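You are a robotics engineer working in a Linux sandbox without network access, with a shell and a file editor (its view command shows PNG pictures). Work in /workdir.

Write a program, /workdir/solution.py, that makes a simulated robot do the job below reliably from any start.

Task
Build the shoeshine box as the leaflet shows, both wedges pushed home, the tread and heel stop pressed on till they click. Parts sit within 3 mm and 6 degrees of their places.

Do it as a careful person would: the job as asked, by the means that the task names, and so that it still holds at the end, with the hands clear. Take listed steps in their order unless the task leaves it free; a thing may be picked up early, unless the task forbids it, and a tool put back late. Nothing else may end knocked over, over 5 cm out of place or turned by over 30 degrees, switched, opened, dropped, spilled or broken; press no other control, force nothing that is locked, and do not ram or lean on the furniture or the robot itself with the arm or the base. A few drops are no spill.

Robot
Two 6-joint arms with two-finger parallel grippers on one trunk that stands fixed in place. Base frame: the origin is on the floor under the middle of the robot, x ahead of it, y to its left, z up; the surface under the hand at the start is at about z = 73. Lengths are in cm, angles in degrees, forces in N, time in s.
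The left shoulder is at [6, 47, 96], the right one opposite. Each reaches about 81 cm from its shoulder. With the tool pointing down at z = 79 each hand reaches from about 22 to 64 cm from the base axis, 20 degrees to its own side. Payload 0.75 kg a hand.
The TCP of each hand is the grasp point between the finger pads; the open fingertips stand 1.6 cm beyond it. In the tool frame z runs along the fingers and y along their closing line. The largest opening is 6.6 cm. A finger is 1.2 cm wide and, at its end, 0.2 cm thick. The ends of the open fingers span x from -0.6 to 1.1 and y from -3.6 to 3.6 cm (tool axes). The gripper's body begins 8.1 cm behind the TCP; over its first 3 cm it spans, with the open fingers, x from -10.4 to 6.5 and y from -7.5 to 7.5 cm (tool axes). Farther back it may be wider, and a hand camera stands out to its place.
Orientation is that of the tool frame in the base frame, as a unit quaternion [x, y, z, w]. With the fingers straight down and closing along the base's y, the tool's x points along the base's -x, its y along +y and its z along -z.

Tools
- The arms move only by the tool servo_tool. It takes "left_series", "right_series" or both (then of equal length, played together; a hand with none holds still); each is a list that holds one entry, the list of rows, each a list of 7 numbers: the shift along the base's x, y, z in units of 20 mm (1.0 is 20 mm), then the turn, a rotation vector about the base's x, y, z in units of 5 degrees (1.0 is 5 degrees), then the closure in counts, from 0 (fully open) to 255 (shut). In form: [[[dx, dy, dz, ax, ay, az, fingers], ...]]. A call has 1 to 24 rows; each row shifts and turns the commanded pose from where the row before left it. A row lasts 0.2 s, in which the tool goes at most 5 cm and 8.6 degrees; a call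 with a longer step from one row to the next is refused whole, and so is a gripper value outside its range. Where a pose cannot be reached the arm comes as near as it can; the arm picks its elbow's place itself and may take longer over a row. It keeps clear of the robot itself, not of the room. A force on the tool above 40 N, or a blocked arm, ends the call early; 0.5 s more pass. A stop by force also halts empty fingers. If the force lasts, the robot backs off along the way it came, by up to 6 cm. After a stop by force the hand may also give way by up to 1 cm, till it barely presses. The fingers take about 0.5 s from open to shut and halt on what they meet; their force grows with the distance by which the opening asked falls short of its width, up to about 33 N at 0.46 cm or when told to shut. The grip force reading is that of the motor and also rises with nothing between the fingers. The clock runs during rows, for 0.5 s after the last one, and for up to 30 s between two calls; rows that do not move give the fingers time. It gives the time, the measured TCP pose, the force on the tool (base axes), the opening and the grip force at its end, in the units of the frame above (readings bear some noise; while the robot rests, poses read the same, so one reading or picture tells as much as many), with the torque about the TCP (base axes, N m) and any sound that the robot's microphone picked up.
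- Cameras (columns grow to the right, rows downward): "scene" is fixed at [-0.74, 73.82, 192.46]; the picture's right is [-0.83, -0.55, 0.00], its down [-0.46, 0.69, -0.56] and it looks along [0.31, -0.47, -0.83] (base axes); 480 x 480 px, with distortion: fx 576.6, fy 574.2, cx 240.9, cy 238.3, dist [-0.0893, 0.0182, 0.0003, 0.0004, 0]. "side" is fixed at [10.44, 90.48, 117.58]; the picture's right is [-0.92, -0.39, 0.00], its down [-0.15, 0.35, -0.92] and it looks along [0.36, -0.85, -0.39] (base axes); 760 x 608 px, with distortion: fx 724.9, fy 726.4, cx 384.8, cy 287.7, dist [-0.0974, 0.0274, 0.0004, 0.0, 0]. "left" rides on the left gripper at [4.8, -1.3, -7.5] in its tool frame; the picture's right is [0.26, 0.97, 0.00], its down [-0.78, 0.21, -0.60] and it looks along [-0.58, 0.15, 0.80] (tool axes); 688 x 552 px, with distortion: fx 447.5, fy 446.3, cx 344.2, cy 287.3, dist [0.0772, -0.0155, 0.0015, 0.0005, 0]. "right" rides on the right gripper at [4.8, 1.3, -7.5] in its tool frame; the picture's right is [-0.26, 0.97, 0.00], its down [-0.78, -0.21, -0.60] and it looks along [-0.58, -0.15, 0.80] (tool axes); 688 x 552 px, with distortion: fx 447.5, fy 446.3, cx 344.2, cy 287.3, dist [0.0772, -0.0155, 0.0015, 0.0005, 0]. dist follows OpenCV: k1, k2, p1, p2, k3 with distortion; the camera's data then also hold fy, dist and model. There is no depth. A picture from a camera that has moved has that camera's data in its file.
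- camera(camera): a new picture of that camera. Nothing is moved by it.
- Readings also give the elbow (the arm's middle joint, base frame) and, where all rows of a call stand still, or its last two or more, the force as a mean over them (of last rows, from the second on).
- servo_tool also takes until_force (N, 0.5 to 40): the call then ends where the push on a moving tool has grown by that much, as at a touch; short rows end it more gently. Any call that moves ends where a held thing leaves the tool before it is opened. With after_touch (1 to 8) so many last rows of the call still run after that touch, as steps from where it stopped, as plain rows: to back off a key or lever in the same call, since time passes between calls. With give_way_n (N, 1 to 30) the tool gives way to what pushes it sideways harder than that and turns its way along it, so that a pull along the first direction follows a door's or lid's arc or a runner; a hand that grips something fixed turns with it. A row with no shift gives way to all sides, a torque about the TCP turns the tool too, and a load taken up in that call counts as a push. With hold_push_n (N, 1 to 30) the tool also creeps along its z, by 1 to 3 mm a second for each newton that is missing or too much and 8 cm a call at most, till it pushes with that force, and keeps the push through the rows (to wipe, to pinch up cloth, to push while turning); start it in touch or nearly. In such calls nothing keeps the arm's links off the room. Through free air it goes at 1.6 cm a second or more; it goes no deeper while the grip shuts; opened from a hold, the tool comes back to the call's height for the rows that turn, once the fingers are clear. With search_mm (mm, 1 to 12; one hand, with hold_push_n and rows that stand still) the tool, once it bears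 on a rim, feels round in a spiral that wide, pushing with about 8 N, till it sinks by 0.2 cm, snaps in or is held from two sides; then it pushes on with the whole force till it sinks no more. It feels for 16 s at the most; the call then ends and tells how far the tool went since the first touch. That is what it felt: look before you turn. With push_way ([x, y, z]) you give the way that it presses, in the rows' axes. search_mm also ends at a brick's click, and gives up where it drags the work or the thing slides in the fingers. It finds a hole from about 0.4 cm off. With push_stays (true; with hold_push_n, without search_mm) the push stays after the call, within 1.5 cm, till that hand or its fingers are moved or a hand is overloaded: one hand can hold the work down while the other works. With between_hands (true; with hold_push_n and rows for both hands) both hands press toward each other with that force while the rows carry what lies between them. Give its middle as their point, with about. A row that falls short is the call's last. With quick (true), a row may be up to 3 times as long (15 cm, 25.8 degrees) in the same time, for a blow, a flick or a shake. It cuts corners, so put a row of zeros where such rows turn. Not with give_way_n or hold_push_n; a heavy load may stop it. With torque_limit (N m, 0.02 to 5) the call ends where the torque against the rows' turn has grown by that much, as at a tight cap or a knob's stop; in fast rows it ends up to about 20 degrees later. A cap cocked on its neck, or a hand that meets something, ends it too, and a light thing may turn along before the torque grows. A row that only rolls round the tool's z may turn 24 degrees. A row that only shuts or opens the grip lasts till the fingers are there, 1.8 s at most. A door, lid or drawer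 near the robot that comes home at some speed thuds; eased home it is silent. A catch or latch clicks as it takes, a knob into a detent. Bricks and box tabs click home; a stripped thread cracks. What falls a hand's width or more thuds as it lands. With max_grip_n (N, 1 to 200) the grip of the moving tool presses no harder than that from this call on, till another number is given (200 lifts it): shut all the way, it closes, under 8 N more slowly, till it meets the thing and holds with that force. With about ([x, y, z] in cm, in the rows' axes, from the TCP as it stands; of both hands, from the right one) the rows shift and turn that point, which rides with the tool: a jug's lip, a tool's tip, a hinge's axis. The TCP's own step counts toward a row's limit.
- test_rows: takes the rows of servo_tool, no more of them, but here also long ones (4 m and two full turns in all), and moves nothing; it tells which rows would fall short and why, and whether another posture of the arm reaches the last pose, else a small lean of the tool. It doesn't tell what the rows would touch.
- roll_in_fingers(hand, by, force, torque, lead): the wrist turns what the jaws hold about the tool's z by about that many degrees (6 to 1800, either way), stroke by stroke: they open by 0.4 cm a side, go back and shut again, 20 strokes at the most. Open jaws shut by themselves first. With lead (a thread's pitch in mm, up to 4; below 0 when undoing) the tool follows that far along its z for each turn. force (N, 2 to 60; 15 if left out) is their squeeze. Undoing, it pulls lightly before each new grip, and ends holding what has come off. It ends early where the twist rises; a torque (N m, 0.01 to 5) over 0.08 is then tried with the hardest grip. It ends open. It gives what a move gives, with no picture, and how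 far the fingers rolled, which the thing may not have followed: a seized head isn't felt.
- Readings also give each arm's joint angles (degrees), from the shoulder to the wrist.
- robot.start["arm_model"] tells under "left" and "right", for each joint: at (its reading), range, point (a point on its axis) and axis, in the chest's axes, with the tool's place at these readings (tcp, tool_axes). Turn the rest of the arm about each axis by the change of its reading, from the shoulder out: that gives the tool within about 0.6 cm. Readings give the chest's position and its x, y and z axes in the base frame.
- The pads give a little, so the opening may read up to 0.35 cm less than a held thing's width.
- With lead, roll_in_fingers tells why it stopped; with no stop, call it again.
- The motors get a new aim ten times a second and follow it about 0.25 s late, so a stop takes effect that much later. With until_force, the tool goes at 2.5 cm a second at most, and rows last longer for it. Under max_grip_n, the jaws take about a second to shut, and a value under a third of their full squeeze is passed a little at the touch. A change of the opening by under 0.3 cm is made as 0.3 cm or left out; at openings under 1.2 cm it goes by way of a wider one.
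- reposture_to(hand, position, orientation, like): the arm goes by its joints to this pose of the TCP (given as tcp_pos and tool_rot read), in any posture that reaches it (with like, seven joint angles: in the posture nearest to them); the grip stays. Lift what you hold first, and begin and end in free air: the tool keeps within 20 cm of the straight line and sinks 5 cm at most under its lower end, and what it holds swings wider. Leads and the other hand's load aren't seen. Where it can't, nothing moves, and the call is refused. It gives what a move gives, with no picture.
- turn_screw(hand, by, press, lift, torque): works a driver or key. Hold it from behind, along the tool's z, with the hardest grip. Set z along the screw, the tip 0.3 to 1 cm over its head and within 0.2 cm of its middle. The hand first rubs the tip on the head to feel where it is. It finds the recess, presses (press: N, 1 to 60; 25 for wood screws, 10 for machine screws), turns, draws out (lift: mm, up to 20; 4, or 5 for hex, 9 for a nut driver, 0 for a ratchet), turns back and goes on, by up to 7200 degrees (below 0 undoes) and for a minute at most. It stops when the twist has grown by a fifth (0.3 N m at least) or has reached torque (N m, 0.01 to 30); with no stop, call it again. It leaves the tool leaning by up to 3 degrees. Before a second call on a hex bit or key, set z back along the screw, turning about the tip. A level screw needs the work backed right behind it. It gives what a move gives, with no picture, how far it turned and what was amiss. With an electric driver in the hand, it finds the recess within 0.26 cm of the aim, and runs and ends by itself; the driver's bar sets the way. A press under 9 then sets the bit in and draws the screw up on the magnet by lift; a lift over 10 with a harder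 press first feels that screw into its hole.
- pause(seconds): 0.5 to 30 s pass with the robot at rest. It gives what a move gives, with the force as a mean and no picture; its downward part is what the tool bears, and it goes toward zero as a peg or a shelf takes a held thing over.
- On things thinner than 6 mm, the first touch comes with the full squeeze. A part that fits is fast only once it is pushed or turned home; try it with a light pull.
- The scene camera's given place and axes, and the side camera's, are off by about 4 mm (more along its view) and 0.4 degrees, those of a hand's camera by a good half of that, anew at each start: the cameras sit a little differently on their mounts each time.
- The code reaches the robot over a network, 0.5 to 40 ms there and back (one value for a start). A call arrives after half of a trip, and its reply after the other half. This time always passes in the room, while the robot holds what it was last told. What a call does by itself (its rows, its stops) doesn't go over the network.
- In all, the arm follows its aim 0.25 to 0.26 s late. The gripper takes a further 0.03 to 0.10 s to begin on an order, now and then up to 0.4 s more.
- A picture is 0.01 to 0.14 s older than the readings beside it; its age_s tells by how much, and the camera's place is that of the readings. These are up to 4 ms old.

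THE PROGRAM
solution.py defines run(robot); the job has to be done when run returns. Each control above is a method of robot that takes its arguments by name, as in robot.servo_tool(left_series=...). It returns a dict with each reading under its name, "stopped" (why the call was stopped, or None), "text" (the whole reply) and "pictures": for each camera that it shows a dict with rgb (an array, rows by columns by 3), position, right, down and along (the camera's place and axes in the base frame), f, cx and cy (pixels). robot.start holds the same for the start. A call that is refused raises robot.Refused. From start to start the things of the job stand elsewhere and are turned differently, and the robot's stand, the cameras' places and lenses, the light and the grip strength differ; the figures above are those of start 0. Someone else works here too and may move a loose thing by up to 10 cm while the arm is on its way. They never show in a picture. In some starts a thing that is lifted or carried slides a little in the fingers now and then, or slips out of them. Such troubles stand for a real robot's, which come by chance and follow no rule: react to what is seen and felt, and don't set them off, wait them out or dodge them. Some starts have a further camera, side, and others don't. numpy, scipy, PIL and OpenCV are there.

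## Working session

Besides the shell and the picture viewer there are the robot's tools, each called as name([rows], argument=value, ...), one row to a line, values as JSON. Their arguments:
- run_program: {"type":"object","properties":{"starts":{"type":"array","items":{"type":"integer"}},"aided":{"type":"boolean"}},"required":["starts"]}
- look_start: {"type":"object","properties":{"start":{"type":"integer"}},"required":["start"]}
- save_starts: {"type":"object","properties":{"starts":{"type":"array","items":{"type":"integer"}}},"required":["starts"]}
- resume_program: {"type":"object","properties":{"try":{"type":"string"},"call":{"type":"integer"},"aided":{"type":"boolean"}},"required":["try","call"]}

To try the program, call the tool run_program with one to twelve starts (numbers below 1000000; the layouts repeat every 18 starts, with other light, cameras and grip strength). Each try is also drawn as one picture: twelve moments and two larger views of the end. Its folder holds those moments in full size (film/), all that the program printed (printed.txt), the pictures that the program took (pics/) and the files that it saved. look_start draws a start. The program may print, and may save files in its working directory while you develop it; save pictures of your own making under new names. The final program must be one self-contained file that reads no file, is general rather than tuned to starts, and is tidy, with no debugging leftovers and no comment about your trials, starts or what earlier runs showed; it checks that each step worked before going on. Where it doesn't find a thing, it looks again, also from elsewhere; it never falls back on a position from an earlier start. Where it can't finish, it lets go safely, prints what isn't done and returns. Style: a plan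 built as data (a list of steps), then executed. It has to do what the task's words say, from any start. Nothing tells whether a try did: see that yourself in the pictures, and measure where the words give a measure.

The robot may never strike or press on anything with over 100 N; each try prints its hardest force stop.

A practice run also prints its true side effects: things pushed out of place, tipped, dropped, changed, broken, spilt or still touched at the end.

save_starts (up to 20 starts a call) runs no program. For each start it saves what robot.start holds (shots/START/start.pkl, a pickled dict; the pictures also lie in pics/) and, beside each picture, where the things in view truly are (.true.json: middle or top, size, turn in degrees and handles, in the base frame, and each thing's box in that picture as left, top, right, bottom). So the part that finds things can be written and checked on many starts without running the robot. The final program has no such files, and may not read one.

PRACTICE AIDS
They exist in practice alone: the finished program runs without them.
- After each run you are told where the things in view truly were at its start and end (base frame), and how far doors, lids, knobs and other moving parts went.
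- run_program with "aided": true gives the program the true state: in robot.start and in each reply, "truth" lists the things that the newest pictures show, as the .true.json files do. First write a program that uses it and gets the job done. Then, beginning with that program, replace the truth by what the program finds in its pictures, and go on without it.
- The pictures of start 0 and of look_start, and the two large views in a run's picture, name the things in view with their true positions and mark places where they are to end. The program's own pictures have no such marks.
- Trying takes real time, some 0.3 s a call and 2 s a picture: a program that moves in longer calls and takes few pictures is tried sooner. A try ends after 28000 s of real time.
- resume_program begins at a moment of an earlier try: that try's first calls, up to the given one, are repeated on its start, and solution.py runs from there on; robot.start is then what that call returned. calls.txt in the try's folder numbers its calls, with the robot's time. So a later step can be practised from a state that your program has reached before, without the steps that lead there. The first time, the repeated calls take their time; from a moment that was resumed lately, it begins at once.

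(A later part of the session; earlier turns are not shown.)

```bash
cd /workdir; cat src/10*; tail -25 src/55*; cat src/70*
```

```text
# ---------------------------------------------------------------- the kit

UPRIGHT = frame(turn(X, 90))
GRAIN, HALO = 0.1, 4.0


class Prism:
    """Outlines (the first with the solid inside, the others holes) drawn out along z, with an optional round edge."""

    def __init__(self, loops, low, high, pose=frame(), radius=0.0, spacing=0.35, sharp=(True, True)):
        loops = [np.asarray(loop, float) for loop in loops]
        turning = [cv2.contourArea(loop.astype(np.float32), True) > 0 for loop in loops]
        self.loops = [loop if (k == 0) == turning[k] else loop[::-1] for k, loop in enumerate(loops)]
        self.low, self.high, self.pose, self.radius, self.spacing, self.sharp = low, high, pose, radius, spacing, sharp
        self.starts = np.vstack(self.loops)
        self.ends = np.vstack([np.roll(loop, -1, 0) for loop in self.loops])
        self.box = np.array([np.r_[loops[0].min(0), low], np.r_[loops[0].max(0), high]])
        self.corner = self.box[0, :2] - HALO
        solid = np.zeros(((np.ptp(self.box, axis=0)[1::-1] + 2 * HALO) / GRAIN).astype(int), np.uint8)
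        cv2.fillPoly(solid, [np.round((loop - self.corner) / GRAIN * 16).astype(np.int32) for loop in loops], 1, shift=4)
        outside, inside = (cv2.distanceTransform(m, cv2.DIST_L2, 5) for m in (1 - solid, solid))
        self.field = (outside - np.maximum(inside - 1, 0)) * GRAIN

    def edges(self):
        """Rows of point, direction, the two faces' normals, length, radius, and whether the edge is sharp."""
        rows = []

        def add(start, end, first, second, sharp):
            length = np.linalg.norm(end - start)
            count = max(1, round(length / self.spacing))
            rows.extend(np.r_[start + (end - start) * (k + 0.5) / count, unit(end - start), first, second,
                              length / count, self.radius, sharp and not self.radius] for k in range(count))

        for loop in self.loops:
            steps = np.roll(loop, -1, 0) - loop
            normals = unit(np.c_[steps[:, 1], -steps[:, 0], np.zeros(len(loop))])
            for point, step, normal, before in zip(loop, steps, normals, np.roll(normals, 1, 0)):
                add(np.r_[point, self.high], np.r_[point + step, self.high], normal, Z, self.sharp[1])
                add(np.r_[point, self.low], np.r_[point + step, self.low], normal, -Z, self.sharp[0])
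                add(np.r_[point, self.low], np.r_[point, self.high], normal, before, normal @ before < 0.8)
        rows = np.array(rows)
        rows[:, :12] = (rows[:, :12].reshape(-1, 3) @ self.pose[:3, :3].T).reshape(-1, 12)
        rows[:, :3] += self.pose[:3, 3]
        return rows

    def distance(self, points):
        """Signed distance of points given in the frame of the part."""
        p = carry(inverse(self.pose), points)
        cell = np.round((p[:, :2] - self.corner) / GRAIN).astype(int)
        kept = np.clip(cell, 0, np.array(self.field.shape[::-1]) - 1)
        flat = self.field[kept[:, 1], kept[:, 0]] + np.abs(cell - kept).max(1) * GRAIN
        tall = np.maximum(self.low - p[:, 2], p[:, 2] - self.high)
        outside = np.hypot(np.maximum(flat, 0), np.maximum(tall, 0))
        return outside + np.minimum(np.maximum(flat, tall), 0) - self.radius

    def hides(self, eye, points):
        """Which of the points the prism hides from the eye, all in the frame of the part."""
        back = inverse(self.pose)
        eye = carry(back, eye)
        rays = carry(back, points) - eye + 1e-9
        walls = np.sort((self.box[None] - eye) / rays[:, None], 1)
        enter, leave = np.maximum(walls[:, 0].max(1), 0), np.minimum(walls[:, 1].min(1), 1)
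        hidden = enter < leave
        ray = rays[hidden, :2]
        a, b = self.starts - eye[:2], self.ends - eye[:2]
        side_a, side_b = (ray[:, :1] * c[:, 1] - ray[:, 1:] * c[:, 0] for c in (a, b))
        crossing = (side_a > 0) != (side_b > 0)
        where = (a[:, 0] * b[:, 1] - a[:, 1] * b[:, 0]) / np.where(crossing, side_b - side_a, 1)
        before = (crossing & (where < enter[hidden, None] + 1e-9)).sum(1)
        within = (crossing & (where < leave[hidden, None])).sum(1) - before
        hidden[hidden] = (before % 2 == 1) | (within > 0)
        return hidden


def oblong(length, width, x=0.0, y=0.0):
    return np.array([(1, -1), (1, 1), (-1, 1), (-1, -1)]) * (length / 2, width / 2) + (x, y)


def disc(diameter, x=0.0, y=0.0, sides=16):
    a = np.arange(sides) * 2 * np.pi / sides
    return np.c_[np.cos(a), np.sin(a)] * diameter / (1 + np.cos(np.pi / sides)) + (x, y)


def mirrored(half, axis=0):
    half = np.array(half, float)
    return np.vstack([half, half[::-1] * ((-1, 1), (1, -1))[axis]])


def notch(x, width, mouth, depth, lead=0.15):
    """A notch in an outline that runs toward +x along its lower edge, or toward -x along its upper edge."""
    s = np.sign(depth)
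    w, c = s * width / 2, s * lead
    return [(x - w - c, mouth), (x - w, mouth + c), (x - w, mouth + depth),
            (x + w, mouth + depth), (x + w, mouth + c), (x + w + c, mouth)]


def board(half, thickness, holes=()):
    return [Prism([mirrored(half), *holes], -thickness / 2, thickness / 2, UPRIGHT)]


def peg(diameter, low, high, x=0.0):
    return Prism([disc(diameter - 0.2, x)], low + 0.1, high - 0.1, radius=0.1, spacing=0.15)


class Kind:
    """A sort of thing: its shape as it sits in the box, its colour, the rolls about its x with which it
    can lie, and the turns that leave it the same: about its z, and over about its x."""

    def __init__(self, name, prisms, colour=None, rolls=(0,), turns=(0, 180), over=(0,), count=1):
        self.name, self.prisms, self.colour, self.rolls, self.count = name, prisms, colour, rolls, count
        self.edges = np.vstack([prism.edges() for prism in prisms])
        points = self.edges[:, :3] + unit(self.edges[:, 6:9] + self.edges[:, 9:12]) * self.edges[:, 13:14]
        self.skin = points[np.unique(np.round(points / 0.6), axis=0, return_index=True)[1]]
        self.hull = points[ConvexHull(points).vertices]
        self.middle, self.half = (points.min(0) + points.max(0)) / 2, np.ptp(points, axis=0) / 2
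        self.reach = np.linalg.norm(points - self.middle, axis=1).max()
        centre = frame(place=self.middle)
        self.twins = np.array([centre @ frame(turn(X, b) @ turn(Z, a)) @ inverse(centre) for b in over for a in turns])

    def distance(self, points):
        return np.min([prism.distance(points) for prism in self.prisms], 0)

    def resting(self, rotation, height=TABLE):
        """The pose with this turn in which it lies at a height, its middle over the origin."""
        place = -rotation @ self.middle
        return frame(rotation, (place[0], place[1], height - (self.hull @ rotation[2]).min()))


SOLE = [(-9.2, 0.95), (-8.9, 1.55), (-8.5, 2.0), (-8, 2.3), (-7, 2.53), (-6, 2.6), (-5, 2.6), (-4, 2.53), (-3, 2.35),
        (-2, 2.1), (-1, 2.0), (0, 2.05), (1, 2.2), (2, 2.45), (3, 2.7), (4, 2.85), (5, 2.9), (6, 2.8), (7, 2.5),
        (8, 1.95), (9.2, 0.9)]
TREAD_END = [(1.9, -2.2), (2.5, -2.04), (2.94, -1.6), (3.1, -1.0), (3.1, 1.0), (2.94, 1.6), (2.5, 2.04), (1.9, 2.2)]

FLOOR = Kind("floor", [Prism([oblong(28, 16), oblong(1.32, 7.15, 11.5), oblong(1.32, 7.15, -11.5)], 0, 1.7)], "brown")
END = Kind("end board", board(
    [(3.35, -1.2), (3.5, -1.05), (3.5, 0), (8, 0), (8, 7), *notch(6.2, 1.0, 7, -3.55), (4.75, 7),
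     (2.75, 13.5), (1.5, 13.5), (1.5, 17.4), (1.2, 17.7)], 1.2, [oblong(1.1, 1.36, 0, 15.53)]), "tan", (0, 90), count=2)
SIDE = Kind("side board", board(
    [*notch(11.5, 1.32, 0, 3.5), (14, 0), (14, 7), *notch(3.8, 1.0, 7, -3.5)], 0.9), "red", (0, 90, 180), count=2)
DIVIDER = Kind("divider", board([*notch(6.2, 1.0, 0, 3.5), (8, 0), (8, 7)], 0.9), "tan", (0, 90, 180), count=2)
BRIDGE = Kind("bridge", [Prism(
    [mirrored([(15.7, -2.75), (16.5, -1.95), (16.5, 1.95), (15.7, 2.75)]), oblong(1.4, 3.15, 11.5),
     oblong(1.4, 3.15, -11.5), disc(1.32, 5), disc(1.32, -5)], 0, 1.4)], "brown", (0, 90), over=(0, 180))
WEDGE = Kind("wedge", [Prism(
    [[(-2.8, 0), (2.8, 0), (2.8, 0.6), (2.65, 0.77), (-2.8, 1.55)]], -0.5, 0.5, UPRIGHT, spacing=0.15)],
    "red", (0, 90, -90, 180), (0,), count=2)
PILLAR = Kind("pillar", [
    peg(1.2, -1.1, 4.5), Prism([disc(2.48, sides=24)], 0.8, 2.6, spacing=0.2, sharp=(False, False)),
    Prism([disc(3.0, sides=32)], 0, 0.5, sharp=(True, False)), Prism([disc(3.0, sides=32)], 2.9, 3.4, sharp=(False, True))],
    "tan", (0, 90), range(0, 360, 15), (0, 180), 2)
FOOTREST = Kind("footrest", [Prism(
    [mirrored(SOLE, 1), disc(1.27, 5), disc(1.27, -5), disc(0.55, 2.8), disc(0.55, 7.2),
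     disc(0.55, -7.6, 1.3), disc(0.55, -7.6, -1.3)], 0, 1.2)], "grey", turns=(0,), over=(0, 180))
TREAD = Kind("tread", [Prism([mirrored(TREAD_END)], 0, 0.7, spacing=0.2),
                       peg(0.5, -0.8, 0.2, 2.2), peg(0.5, -0.8, 0.2, -2.2)], "black", (0, 180))
HEEL = Kind("heel stop", [Prism([oblong(3.6, 1.0)], 0.2, 1.2, radius=0.2, spacing=0.15),
                          peg(0.5, -0.8, 0.2, 1.3), peg(0.5, -0.8, 0.2, -1.3)], "brass", (90, 180, 0))
SLOTS = list(zip((SIDE, SIDE, DIVIDER, DIVIDER, END, END), np.arange(-2.5, 3) * 5.4))
CHEEKS = [(y + side * (kind.half[1] + 0.45) + dy, z) for kind, y in SLOTS for side in (-1, 1)
          for dy, z in ((-0.4, 0.8), (-0.4, 3.2), (0.4, 3.2), (0.4, 0.8))]
RACK = Kind("rack", [Prism([oblong(16, 31)], 0, 0.8),
                     Prism([[(-15, 0.4), *CHEEKS, (15, 0.4)]], -3, 3, frame(np.c_[Y, Z, X]))])
TRAY = Kind("fittings board", [Prism([oblong(20, 17), disc(1.32, -6, 5.5), disc(1.32, 2, 5.5)], 0, 1.4),
                               Prism([oblong(2.7, 2.7, -4.5, -4)], 1.4, 2.4), Prism([oblong(1.9, 1.6, 5.5, -4)], 1.4, 2.4)],
            "grey", turns=(0,))
PLATFORM = Kind("platform", [Prism([oblong(14, 120, 11.2)], 78.3, 83.3, spacing=20)])


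@dataclass(eq=False)
class Thing:
    kind: Kind
    pose: np.ndarray
    seat: np.ndarray = None
    home: bool = False

    @property
    def middle(self):
        return carry(self.pose, self.kind.middle)

    def distance(self, points):
        return self.kind.distance(carry(inverse(self.pose), points))

    @property
    def skin(self):
        return carry(self.pose, self.kind.skin)


def stocked_rack():
    """The rack with the six boards that stand in it at first."""
    return [Thing(kind, at(0, y, 0.8) @ kind.resting(np.eye(3))) for kind, y in SLOTS] + [Thing(RACK, at(z=TABLE))]

    Given the things that will stand around then, the part is only put in a good place for that.
    """
    if part in waiting:
        raise Trouble(f"the {part.kind.name} is hemmed in")
    for other in lying_on(shop, part):
        move_aside(shop, other, (*waiting, part))
    shop.inspect(part)
    for _ in range(7):
        direct = Transfer() if then else best_transfer(shop, part, pose, shifts)
        if direct.cost < EASY_ENOUGH:
            return direct
        cost, transfer, place = best_stop(shop, part, pose, shifts, then or shop.scene.but(part))
        note(" direct", direct.cost, "stop", cost, place is not None and place[:3, 3])
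        if direct.cost < cost + 4:
            return direct
        if not transfer:
            loosen(shop, part, waiting)
            continue
        pick_up(shop, part, transfer, place)
        shop.set_down(transfer.arm, place)
        shop.inspect(part, 3)
        if then:
            return None
    raise Trouble(f"no grasp takes the {part.kind.name} where it has to go")


# ---------------------------------------------------------------- the plan

@dataclass
class Step:
    name: str
    do: callable
    done: callable


def mounting(kind):
    return [Step(f"put in the {kind.name}" + f" no. {k + 1}" * (kind.count > 1),
                 lambda shop, seat=seat: mount(shop, kind, seat),
                 lambda shop, seat=seat: seated(shop, seat)) for k, seat in enumerate(SEATS[kind])]


def pressing(name, do, *kinds):
    return Step(name, do, lambda shop: sum(part.home for part in shop.built(*kinds)) == sum(kind.count for kind in kinds))


PLAN = [
    Step("find the kit", Workshop.first_survey, lambda shop: shop.scene.surroundings),
    Step("lay the floor ready", lay_floor, lambda shop: shop.box),
    *mounting(END),
    *mounting(SIDE),
    *mounting(DIVIDER),
    *mounting(BRIDGE),
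    *mounting(WEDGE),
    pressing("push the wedges home", drive_wedges, WEDGE),
    *mounting(PILLAR),
    *mounting(FOOTREST),
    *mounting(TREAD),
    *mounting(HEEL),
    pressing("press on the tread and the heel stop", click_on, TREAD, HEEL),
]
PATIENCE = 4


def execute(shop):
    """Does the first step that is not done, again and again. After trouble it takes stock and tries anew."""
    failures, last = dict.fromkeys([step.name for step in PLAN], 0), None
    while step := next((step for step in PLAN if not step.done(shop)), None):
        checkpoint(shop, step.name)
        try:
            if last and shop.scene.surroundings:
                shop.take_stock(last.missing)
                adopt(shop)
            else:
                step.do(shop)
            last = None
        except Trouble as trouble:
            print(f"{step.name}: {trouble}")
            note(traceback.format_exc(-4))
            failures[step.name], last = failures[step.name] + 1, trouble
            if failures[step.name] > PATIENCE:
                return


def withdraw(shop):
    """Puts down whatever is still held, and takes the hands away."""
    for arm in shop.arms * 2:
        with suppress(Trouble):
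            if arm.held and not arm.slipped:
                put_away(shop, arm)
        with suppress(Trouble):
            shop.park(arm)


def run(robot):
    shop = Workshop(robot)
    try:
        execute(shop)
    finally:
        withdraw(shop)
    for step in PLAN:
        if not step.done(shop):
            print("not done:", step.name)
```

```bash
cd /workdir; cat src/50*
```

```text
# ---------------------------------------------------------------- hands and eyes together

SURVEY = np.array([
    (-25, 5, 95, 10, 110, -30), (25, -15, 120, -45, 65, -105), (45, 0, 115, -60, 65, -110), (60, 5, 100, -45, 45, -110),
    (45, 10, 85, -25, 65, -130), (55, 30, 55, -30, 75, -125), (10, 5, 90, 10, 110, 0), (55, 35, 50, 20, 105, 50),
    (35, 30, 50, 30, 90, 100), (0, -30, 125, 35, 80, 75), (0, 0, 100, 40, 65, 70)], float)
LIFT, ABOVE_ALL = 4.5, 107.0
FLAT_KINDS = (FLOOR, BRIDGE, TRAY, FOOTREST)
SMALL_KINDS = (WEDGE, PILLAR, HEEL, TREAD)
PART_KINDS = (BRIDGE, FOOTREST, SIDE, DIVIDER, END, *SMALL_KINDS)
SQUASH = {TREAD: 1.5, PILLAR: 0.75}


class Workshop:
    """The robot with what it knows of the table, and its basic skills."""

    def __init__(self, robot):
        self.rig, self.scene = Rig(robot), Scene()
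        self.arms = list(self.rig.arms.values())
        self.lens, self.white, self.site, self.reserved = {}, None, None, []

    @property
    def box(self):
        return [thing for thing in self.scene.things if thing.seat is not None]

    def built(self, *kinds):
        return [thing for thing in self.box if thing.kind in kinds]

    def loose(self, *kinds):
        return [thing for thing in self.scene.of(*(kinds or PART_KINDS)) if thing.seat is None]

    def needed(self, kind):
        if not self.loose(kind):
            raise Trouble(f"the {kind.name} is not found")
        return self.loose(kind)

    def go(self, arm, goal, dwell=0, elbow_room=1.5):
        """Goes to joint angles if there is a free way, and says whether there was one."""
        other = self.rig.other(arm)
        free = np.isfinite(goal).all() and ball_gap(bulk(arm, goal), bulk(other, other.q)) > elbow_room
        path = route(self.scene, arm, goal, other) if free else None
        if path is not None:
            self.rig.follow(arm, path, dwell)
            if arm.adrift:
                self.rig.anchor(arm)
        return path is not None

    def move(self, arm, goal, elbow_room):
        """Goes to joint angles, after sending the other arm away if that is near or in the way, and free to go."""
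        other = self.rig.other(arm)
        free = not (other.held and other.held.seat is not None)
        if not (self.go(arm, goal, 1, elbow_room if free else 1.0) or (free and self.go(other, PARK) and self.go(arm, goal, 1))):
            raise Trouble(f"the {arm.side} arm finds no way")

    @contextmanager
    def shunning(self, tool):
        """Marks a tool pose as one to avoid, if trouble comes of it."""
        try:
            yield
        except Trouble:
            if not any(arm.held and arm.slipped for arm in self.arms):
                self.scene.shunned.append(tool)
            raise

    def travel(self, arm, tool, elbow_room=7.0):
        with self.shunning(tool):
            self.move(arm, arm.solve(tool), elbow_room)

    def park(self, arm):
        if np.abs(arm.q - PARK).max() > 8:
            self.move(arm, PARK, 1.0)

    def picture(self, arm):
        self.lens[arm.side] = self.rig.picture(arm)
        return self.lens[arm.side]

    def first_survey(self):
        """Looks over the table from high up, calibrates the arms on what is seen, and finds the kit."""
        rig, views = self.rig, []
        for arm in self.arms:
            rig.slide(arm, frame(arm.tool[:3, :3], (*arm.tool[:2, 3], ABOVE_ALL)), 2)
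            rig.follow(arm, stepped(arm, [arm.q, PARK]))
            rig.anchor(arm)
        for arm in self.arms:
            for q in SURVEY:
                rig.follow(arm, stepped(arm, [arm.q, q]), dwell=2)
                views.append(self.picture(arm))
            rig.follow(arm, stepped(arm, [arm.q, PARK]))
        self.understand(views)

    def understand(self, views):
        calibration, pairs = self.rig.calibration, matched_spots(views)
        calibration.update(calibrate_by_texture(views, pairs))
        for view in views:
            view.calibrate(calibration)
        self.white, known = whites(views), []
        for body in [stocked_rack(), *(lying_ways(kind)[0] for kind in FLAT_KINDS)]:
            for thing, level in zip(find(views, self.white, [body], known) or [], body):
                known.append(Thing(thing.kind, at(*thing.pose[:2, 3], level.pose[2, 3], heading(thing.pose))))
        if len(known) < 8:
            raise Trouble("the kit is not found")
        for width in (12, 6):
            groups = [Group([thing], lying(0.25, 1.0, 0.02, 0.05)) for thing in known if thing.kind.colour]
            fit(views, groups, known, width, width / 12, calibration, most=80)
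            for view in views:
                view.calibrate(calibration)
        self.scene.things = known
        self.find_missing(views)
        self.scene.surroundings = Surroundings(views, pairs, self.scene.things, self.white)

    def find_missing(self, views):
        for kind in dict.fromkeys(FLAT_KINDS + PART_KINDS):
            for _ in range(kind.count - len(self.scene.of(kind))):
                self.scene.things += find(views, self.white, lying_ways(kind), self.scene.things, kind in PART_KINDS) or []

    def find_again(self, views, thing, trusted=True):
        """Finds a loose thing in the views and says whether it did. A small one that is not trusted lies elsewhere."""
        kind = thing.kind
        hint, wrong = ([thing], []) if trusted or kind not in SMALL_KINDS else (None, [thing])
        found = find(views, self.white, lying_ways(kind), self.scene.but(thing), kind in PART_KINDS, hint, wrong)
        if found:
            thing.pose = min(found[0].pose @ kind.twins, key=lambda pose: apart(pose, thing.pose)[1])
        return bool(found)

    def find_box(self, views):
        """Finds the box as a whole. Parts that are no longer in it count as loose again."""
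        box = self.box
        found = find(views, self.white, [box], self.scene.but(*box), hint=box)
        for thing, there in zip(box, found or ()):
            thing.pose = there.pose
        groups = [Group([thing], lying(0.08, 0.5, 0.06, 0.4)) for thing in box]
        fit([copy.copy(view) for view in views], groups, self.scene.things, 6, 0.7, most=80)
        note("   stock", [(g.things[0].kind.name, round(float(g.support), 2), int(g.seen)) for g in groups])
        for thing, group in zip(box, groups):
            if thing.kind is not FLOOR and group.support < 0.35 and group.seen > 60:
                thing.seat, thing.home = None, False
        if len(self.box) == 1 and np.greater(apart(self.box[0].pose, self.site), (2, 6)).any():
            self.box[0].seat = None

    def take_stock(self, missing):
        """Looks over the whole table again with the hands that are free, and finds anew whatever has moved."""
        views, dropped = [], []
        for arm in self.arms:
            if arm.held and arm.slipped:
                part, arm.held = arm.held, None
                if part.seat is None:
                    part.pose = at(*part.middle[:2], 0, heading(part.pose)) @ part.kind.resting(np.eye(3))
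                    dropped.append(part)
        for arm in self.arms:
            self.park(arm)
        for arm in self.arms:
            if not arm.held:
                self.rig.grip(arm, WIDEST)
                views += [self.picture(arm) for q in SURVEY if self.go(arm, q, 2)]
                self.park(arm)
        if self.box:
            self.find_box(views)
        resting = self.scene.but(*self.box, *self.scene.of(RACK), *(arm.held for arm in self.arms))
        for thing in sorted(resting, key=lambda thing: (thing is missing or thing in dropped, -thing.kind.reach)):
            if thing in dropped or in_plain_view(views, thing, self.scene.things):
                self.find_again(views, thing, thing is not missing)
        self.find_missing(views)

    def look(self, arm, targets, point, count, views=(), distances=(18, 24, 30), spared=()):
        """Adds pictures from those places that tell most about the targets near a point.

        Room is spared for postures that the other arm is about to take.
        """
        other, views = self.rig.other(arm), list(views)
        self.rig.grip(arm, WIDEST)
        obstacle = np.vstack([bulk(other, q) for q in (other.q, *spared) if np.isfinite(q).all()])
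        postures, costs = vantages(self.scene, arm, obstacle, point, distances)
        some = np.random.default_rng(int(self.rig.reply["clock"])).permutation(len(costs))[:45]
        postures, costs = postures[some], costs[some]

        def told(view):
            return np.array([telling(view, thing, self.scene.things, point) for thing in targets])

        gains = np.array([told(self.lens[arm.side].imagined(
            {arm.side: (q, WIDEST), other.side: (other.q, other.opening)}, self.rig.calibration)) for q in postures])
        known, wanted = np.eye(6) * 25 + sum(map(told, views)), len(views) + count
        for _ in range(min(len(costs), count + 4)):
            doubts = np.trace(np.linalg.inv(known + gains), axis1=-1, axis2=-2)
            best = np.argmin(np.log(doubts).mean(1) + 0.12 * costs)
            costs[best] = np.inf
            if self.go(arm, postures[best], 2):
                views.append(self.picture(arm))
                known = known + gains[best]
            if len(views) == wanted:
                break
        return views

    def inspect(self, thing, slack=1.5):
        """Looks closely at a loose thing, which may be off by the slack, and learns exactly how it lies.

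        If it is not there, the hand looks from farther off, and then closely again where it is.
        """
        for _ in range(3):
            arm = min((a for a in self.arms if not a.held), key=lambda a: np.linalg.norm(a.linkage.shoulder - thing.middle))
            self.park(self.rig.other(arm))
            before, wide = thing.middle, slack > 2
            distances = np.array([18, 24, 30]) + wide * (6 + 0.6 * thing.kind.reach)
            views = self.look(arm, [thing], before, 4 if slack > 9 else 3, distances=distances)
            if len(views) > 1 and self.find_again(views, thing):
                if np.linalg.norm(thing.middle - before) < min(slack, 4):
                    return
                slack = 1.5
            elif slack > 9:
                break
            else:
                slack = 10
        raise Trouble(f"the {thing.kind.name} is not where it was", thing)

    def measure(self, views, groups, width=12):
        """Fits the groups to the views. What is held is taken to ride with its hand from view to view."""
        for view in views:
            view.calibrate(self.rig.calibration)
            view.drift = {arm.held: view.arms[arm.side].tool @ inverse(arm.tool) for arm in self.arms if arm.held}
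        before = [group.things[0].pose for group in groups]
        fit(views, groups, self.scene.things, width)
        for arm in self.arms:
            if arm.held:
                arm.grasp = inverse(arm.tool) @ arm.held.pose
        note("  fit", len(views), *["| %s %d %d %.2f %s" % (g.things[0].kind.name, len(g.things), g.seen, g.support, twist_to(p, g.things[0].pose)) for g, p in zip(groups, before)])

    def in_hand(self, arm, shift=0.2, swing=2.5):
        """How a held part may sit otherwise than thought: least along the jaws, and swung most about them."""
        short = np.clip(5 / arm.held.kind.reach, 0.7, 1.6)
        return Group([arm.held], spread(arm.tool, (shift, 0.05, shift), short * swing * np.array([0.5, 1, 0.5])),
                     carry(arm.tool, PAD))

    def has_moved(self, views, group, wide):
        """If the views bear out badly how a group stands, searches a wide spread for a clearly better pose."""
        things, before = group.things, [thing.pose for thing in group.things]
        best = least = (max(group.support + 0.15, 0.6), frame())
        for motion in scan(views, replace(group, spread=wide), self.scene.things) if group.support < 0.65 else ():
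            for thing, pose in zip(things, before):
                thing.pose = motion @ pose
            trial = replace(group)
            fit([copy.copy(view) for view in views], [trial], self.scene.things)
            best = max(best, (trial.support, things[0].pose @ inverse(before[0])), key=lambda pair: pair[0])
        for thing, pose in zip(things, before):
            thing.pose = best[1] @ pose
        note("  SLID", things[0].kind.name, group.support, best[0], twist_to(before[0], things[0].pose)) if best is not least else None
        return best is not least

    def has_slid(self, arm, views, support):
        """Says whether a held part has slid or swung in the fingers, and learns how it sits then."""
        far = min(0.4 * arm.held.kind.reach, 2)
        slid = self.has_moved(views, replace(self.in_hand(arm, 0.1, 1.2), support=support),
                              spread(arm.tool, (far, 0.04, far), (1, 20, 1)))
        arm.grasp = inverse(arm.tool) @ arm.held.pose
        return slid

    def reach_for(self, arm, thing, grasp):
        """Closes the fingers on a thing, after a last look from just above it."""
        rig, before = self.rig, thing.pose
        self.travel(arm, backed(thing.pose @ grasp.pose))
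        group = Group([thing], lying(0.08, 3 / thing.kind.reach, 0.06, 2 / thing.kind.reach))
        self.measure([self.picture(arm)], [group])
        if group.support < 0.3 and group.seen > 15:
            thing.pose = before
            raise Trouble(f"the {thing.kind.name} is not where it was")
        rig.grip(arm, grasp.opening)
        goal = thing.pose @ grasp.pose
        with self.shunning(goal):
            rig.settle(arm, backed(goal, 2.8), within=(0.12, 0.12, 0.3))
            rig.settle(arm, backed(goal, 0.5), within=(0.12, 0.12, 0.2), step=0.7, tries=3)
            rig.settle(arm, goal, within=(0.15, 0.15, 0.1), step=0.4, tries=2)
            note("  at grasp", twist_to(goal, arm.tool))
            rig.grip(arm, 0)
            note("  closed", arm.opening, grasp.width, twist_to(goal, arm.tool))
            arm.grip, arm.squeezed = grasp, arm.opening
            if not -SQUASH.get(thing.kind, 0.45) < arm.opening - grasp.width < 0.25:
                self.let_go(arm)
                raise Trouble(f"the fingers missed the {thing.kind.name}")
        miss = inverse(arm.tool) @ goal
        squared = frame(spin(spin_of(miss[:3, :3]) * Y), miss[:3, 3] * (1, 0, 1))
        arm.held, arm.grasp = thing, squared @ inverse(grasp.pose)

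    def take(self, arm, thing, grasp):
        self.reach_for(arm, thing, grasp)
        self.rig.slide(arm, shifted(arm.tool, 1.0 * Z), 0.35)
        self.rig.slide(arm, shifted(arm.tool, (LIFT - 1) * Z), 0.8)
        self.check_grip(arm)

    def check_grip(self, arm):
        if arm.slipped:
            raise Trouble(f"the {arm.held.kind.name} slipped out of the {arm.side} hand")

    def let_go(self, arm):
        arm.held = None
        self.rig.grip(arm, arm.grip.opening)
        self.rig.slide(arm, backed(arm.tool), 0.8)

    def set_down(self, arm, pose):
        part = arm.held
        self.travel(arm, shifted(pose, 3 * Z) @ inverse(arm.grasp))
        self.check_grip(arm)
        views, held = [self.picture(arm)], self.in_hand(arm, 0.1, 2)
        self.measure(views, [held])
        self.has_slid(arm, views, held.support)
        goal = pose @ inverse(arm.grasp)
        with self.shunning(goal):
            self.rig.settle(arm, shifted(goal, 0.6 * Z), within=(0.2, 0.2, 0.15))
            self.rig.slide(arm, shifted(goal, -0.05 * Z), 0.25)
        part.pose = pose
        self.let_go(arm)
```

```bash
cd /workdir; python - <<'E'
exec(open('/tmp/ed.py').read())
sub('55', """        thing.pose = shifted(thing.pose, shift)
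    shop.inspect(part, 5)
""", """        thing.pose = shifted(thing.pose, shift)
""")
sub('55', """        rake(shop, part, *push[:-1])
""", """        rake(shop, part, *push[:-1])
        shop.inspect(part, 5)
""")
sub('55', """def bring_within_reach(""", '''def draw_rack_out(shop, part):
    """Slides the rack a little, once at most, if a board in it stands too near the robot to be taken well."""
    rack = shop.scene.of(RACK)[0]
    way, riders = rack.pose[:3, 1], lying_on(shop, rack)
    shift = 2.5 * way
    if shop.rack_drawn or part not in riders:
        return
    if taking_cost(shop, part, []) < taking_cost(shop, Thing(part.kind, shifted(part.pose, shift)), []) + 5:
        return
    moved, others = Thing(RACK, shifted(rack.pose, shift)), shop.scene.but(rack, *riders)
    cheeks = [carry(rack.pose, np.array([0, y, 2.2])) for y, _ in CHEEKS[4::4]]
    pokes = [(*best_poke(shop.scene, arm, rack, point, way, shift), arm) for arm in shop.arms for point in cheeks[::-2]]
    cost, pose, arm = min(pokes, key=lambda poke: poke[0])
    note(" rack", cost, gap_between([moved], others), [round(p[0], 1) for p in pokes])
    if np.isfinite(cost) and gap_between([moved], others) > 0.2:
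        shop.rack_drawn = True
        rake(shop, rack, arm, pose, way, shift)
        shop.inspect(part, 3)


def bring_within_reach(''')
sub('55', """    shop.inspect(part)
    for _ in range(7):""", """    shop.inspect(part)
    draw_rack_out(shop, part)
    for _ in range(7):""")
sub('50', "self.lens, self.white, self.site, self.reserved = {}, None, None, []", "self.lens, self.white, self.site, self.reserved, self.rack_drawn = {}, None, None, [], False")
E
python - <<'E'
import numpy as np
exec(open('/workdir/src/00_geometry.py').read())
exec(open('/workdir/src/10_parts.py').read())
print([round(y,2) for y,_ in CHEEKS[::4]])
print([round(y,2) for y,_ in CHEEKS[4::4]][::-2])
E
cat /tmp/dry.py; cat /tmp/dryall.sh; tail -12 src/55*; grep -n "def move_aside" -A25 src/*
```

```text
[np.float64(-14.8), np.float64(-13.0), np.float64(-9.4), np.float64(-7.6), np.float64(-4.0), np.float64(-2.2), np.float64(1.4), np.float64(3.2), np.float64(6.65), np.float64(8.75), np.float64(12.05), np.float64(14.15)]
[np.float64(14.15), np.float64(8.75), np.float64(3.2), np.float64(-2.2), np.float64(-7.6), np.float64(-13.0)]
exec(open('/workdir/dev/lab.py').read())
class Dry(Workshop):
    def __init__(s,k):
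        s.scene=Scene(); cal={h:Linkage(h) for h in SIDES}; s.arms=[Arm(h,cal) for h in SIDES]
        s.site,s.reserved=None,[]
        s.scene.things=[Thing(KINDS[n],p) for n,p in pickle.load(open(f'/tmp/det{k}.pkl','rb'))]
        S=s.scene.surroundings=object.__new__(Surroundings); S.edge,S.top,S.field=pickle.load(open(f'/tmp/sur{k}.pkl','rb'))
        for a in s.arms: a.q=PARK.copy(); a.opening=6.6
        s.rig=types.SimpleNamespace(follow=s.follow,grip=lambda *a:0,settle=lambda *a,**k:0,slide=lambda *a,**k:0,line=lambda arm,g,*a:arm.solve(g[None]),reply={'left_wrist_force':0,'right_wrist_force':0},other=lambda a:s.arms[a is s.arms[0]])
    def follow(s,arm,path,dwell=0):
        assert np.isfinite(path).all(); arm.q=path[-1]
        if arm.held: arm.held.pose=arm.tool@arm.grasp
    def inspect(s,t,*a):
        if t.kind is TREAD and t.pose[2,2]<0: t.pose=at(*t.middle[:2],t.skin[:,2].min()-73,heading(t.pose))@TREAD.resting(turn(X,20))
        if t.kind is HEEL and .2<-t.pose[2,2]<.6:
            t.pose=at(*t.middle[:2],0,heading(t.pose))@HEEL.resting(turn(X,90*np.sign(t.pose[2,1])))
    def travel(s,*a): pass
    def reach_for(s,arm,t,g): arm.q=arm.solve(t.pose@g.pose); arm.held=t; arm.grasp=inverse(g.pose)
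    take=reach_for
    def let_go(s,arm): arm.held=None
    def set_down(s,arm,pose): arm.held.pose=pose; arm.held=None
OUT=[]
def note(*w):
    if w[0]==' grasp': OUT.append('%s:%s %.0f'%(w[1][0].upper(),w[2][:4],w[3]))
    elif w[0]=='site':
        t='site %s %.0f'%(w[2].round(1),w[3])
        if t not in OUT: OUT.append(t); OUT.append('%.0f'%w[1])
    elif w[0]==' drag': OUT.append('drag %s %.0f/%d'%(w[1][0],w[2],w[3]))
    elif w[0]==' rake': OUT.append('RAKE '+w[1][:4]+' top'*bool(w[3][2]))
    elif w[0]==' direct': OUT.append('(%.0f|%.0f)'%(w[1],w[3]))
def plot(shop,k):
    im=np.full((290,600,3),255,np.uint8); f=lambda P:np.c_[(55-P[:,1])*5,(72-P[:,0])*5].astype(np.int32)
    xs=72-np.arange(290)/5; ys=55-np.arange(600)/5; G=np.stack([*np.meshgrid(xs,ys,indexing='ij'),np.full((290,600),73.5)],-1)
    im[table_plan([],shop.scene.surroundings.top)(G)<0]=225; im[shop.scene.surroundings.distance(G)<0]=(200,200,240)
    for t in sorted(shop.scene.things,key=lambda t:t.middle[2]):
        c={'brown':(60,80,130),'red':(0,0,220),'tan':(80,170,220),'grey':(170,170,170),'black':(0,0,0),'brass':(0,220,220),None:(120,200,120)}[t.kind.colour]
        cv2.fillConvexPoly(im,cv2.convexHull(f(t.skin)),(250,180,180) if t.kind is FOOTREST else c)
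    for t in shop.reserved[::3]: cv2.polylines(im,[cv2.convexHull(f(t.skin))],True,(255,0,0),1)
    cv2.putText(im,str(k),(5,20),0,.7,(0,0,0),2); cv2.rectangle(im,(0,0),(599,289),(0,0,0)); cv2.imwrite(f'/tmp/dry{k}.png',im)
    with open(f'/tmp/dry{k}.pkl','wb') as o: pickle.dump(([(t.kind.name,t.pose,t.seat is not None and [q is t.seat for q in SEATS[t.kind]].index(True)+1) for t in shop.scene.things],shop.site,[t.pose for t in shop.reserved]),o)
def failed(k):
    shop=Dry(k); T,shop.site,R=pickle.load(open(f'/tmp/dry{k}.pkl','rb')); shop.reserved=[Thing(FLOOR,p) for p in R]
    shop.scene.things=[Thing(KINDS[n],p,SEATS[KINDS[n]][i-1] if i else None) for n,p,i in T]; return shop
for k in eval(sys.argv[1]):
    shop=Dry(k); OUT.clear(); t0=time.process_time()
    try:
        lay_floor(shop); OUT.append('||')
        for kind in list(SEATS)[1:]:
            for seat in SEATS[kind]:
                pose,shifts=approach(kind,target(shop,kind,seat))
                part=min(shop.needed(kind), key=lambda thing: min(best_transfer(shop, thing, pose, shifts).cost, 50)+ 0.05 * np.linalg.norm(thing.middle - pose[:3, 3]))
                tr=bring_within_reach(shop,part,pose,shifts); pick_up(shop,part,tr,pose); tr.arm.held=None; part.pose=target(shop,kind,seat); part.seat=seat
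    except Trouble as e: OUT.append('FAIL '+str(e)); plot(shop,k)
    print(k,'t%.0f'%(time.process_time()-t0),', '.join(OUT),flush=True)
timeout 570 python /tmp/dry.py "$1" > /tmp/d0.txt 2>&1 & timeout 570 python /tmp/dry.py "$2" > /tmp/d1.txt 2>&1; wait; cat /tmp/d0.txt /tmp/d1.txt
        note(" direct", direct.cost, "stop", cost, place is not None and place[:3, 3])
        if direct.cost < cost + 4:
            return direct
        if not transfer:
            loosen(shop, part, waiting)
            continue
        pick_up(shop, part, transfer, place)
        shop.set_down(transfer.arm, place)
        shop.inspect(part, 3)
        if then:
            return None
    raise Trouble(f"no grasp takes the {part.kind.name} where it has to go")
src/60_assembly.py:105:def move_aside(shop, part, waiting=()):
src/60_assembly.py-106-    note("move aside", part.kind.name, part.middle)
src/60_assembly.py-107-    bring_within_reach(shop, part, *foreseen(shop, part), waiting)
src/60_assembly.py-108-
src/60_assembly.py-109-
src/60_assembly.py-110-def drags(start, site):
src/60_assembly.py-111-    """Ways to slide the floor to a site, as equally many poses each: turning early, late, and either way round."""
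src/60_assembly.py-112-    steps, ways = np.linspace(0, 1, 13), []
src/60_assembly.py-113-    swing = wrapped(heading(site) - heading(start), 180)
src/60_assembly.py-114-    for angle, early in itertools.product((swing, swing - 180 * np.sign(swing))[:1 + (abs(swing) > 70)], (0.5, 0.1, 0.9)):
src/60_assembly.py-115-        turned, moved = (np.interp(steps, (0, 0.5, 1), (0, share, 1)) for share in (early, 1 - early))
src/60_assembly.py-116-        ways.append(at(*(start[:2, 3] + moved[:, None] * (site - start)[:2, 3]).T, TABLE, heading(start) + turned * angle))
src/60_assembly.py-117-    return np.array(ways)
src/60_assembly.py-118-
src/60_assembly.py-119-
src/60_assembly.py-120-def best_drag(shop, floor, way, things):
src/60_assembly.py-121-    """The cost, arm and grasp for sliding the floor along a way by the strip beyond a slot, and how far that goes."""
src/60_assembly.py-122-    best = (np.inf, None, None, 0)
src/60_assembly.py-123-    for arm in shop.arms:
src/60_assembly.py-124-        first = hold_costs(shop.scene, arm, STRIP_GRASPS, way[:1], [], things)[0] + [grasp.cost for grasp in STRIP_GRASPS]
src/60_assembly.py-125-        choices = [STRIP_GRASPS[g] for g in np.argsort(first)[:40]]
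src/60_assembly.py-126-        along = np.maximum.accumulate(hold_costs(shop.scene, arm, choices, way[::2], [], things)) + [g.cost for g in choices]
src/60_assembly.py-127-        costs = (along + 3 * np.arange(len(along))[::-1, None])[2:]
src/60_assembly.py-128-        last, g = np.unravel_index(costs.argmin(), costs.shape)
src/60_assembly.py-129-        best = min(best, (costs[last, g], arm, choices[g], 2 * last + 5), key=lambda option: option[0])
src/60_assembly.py-130-    return best
```

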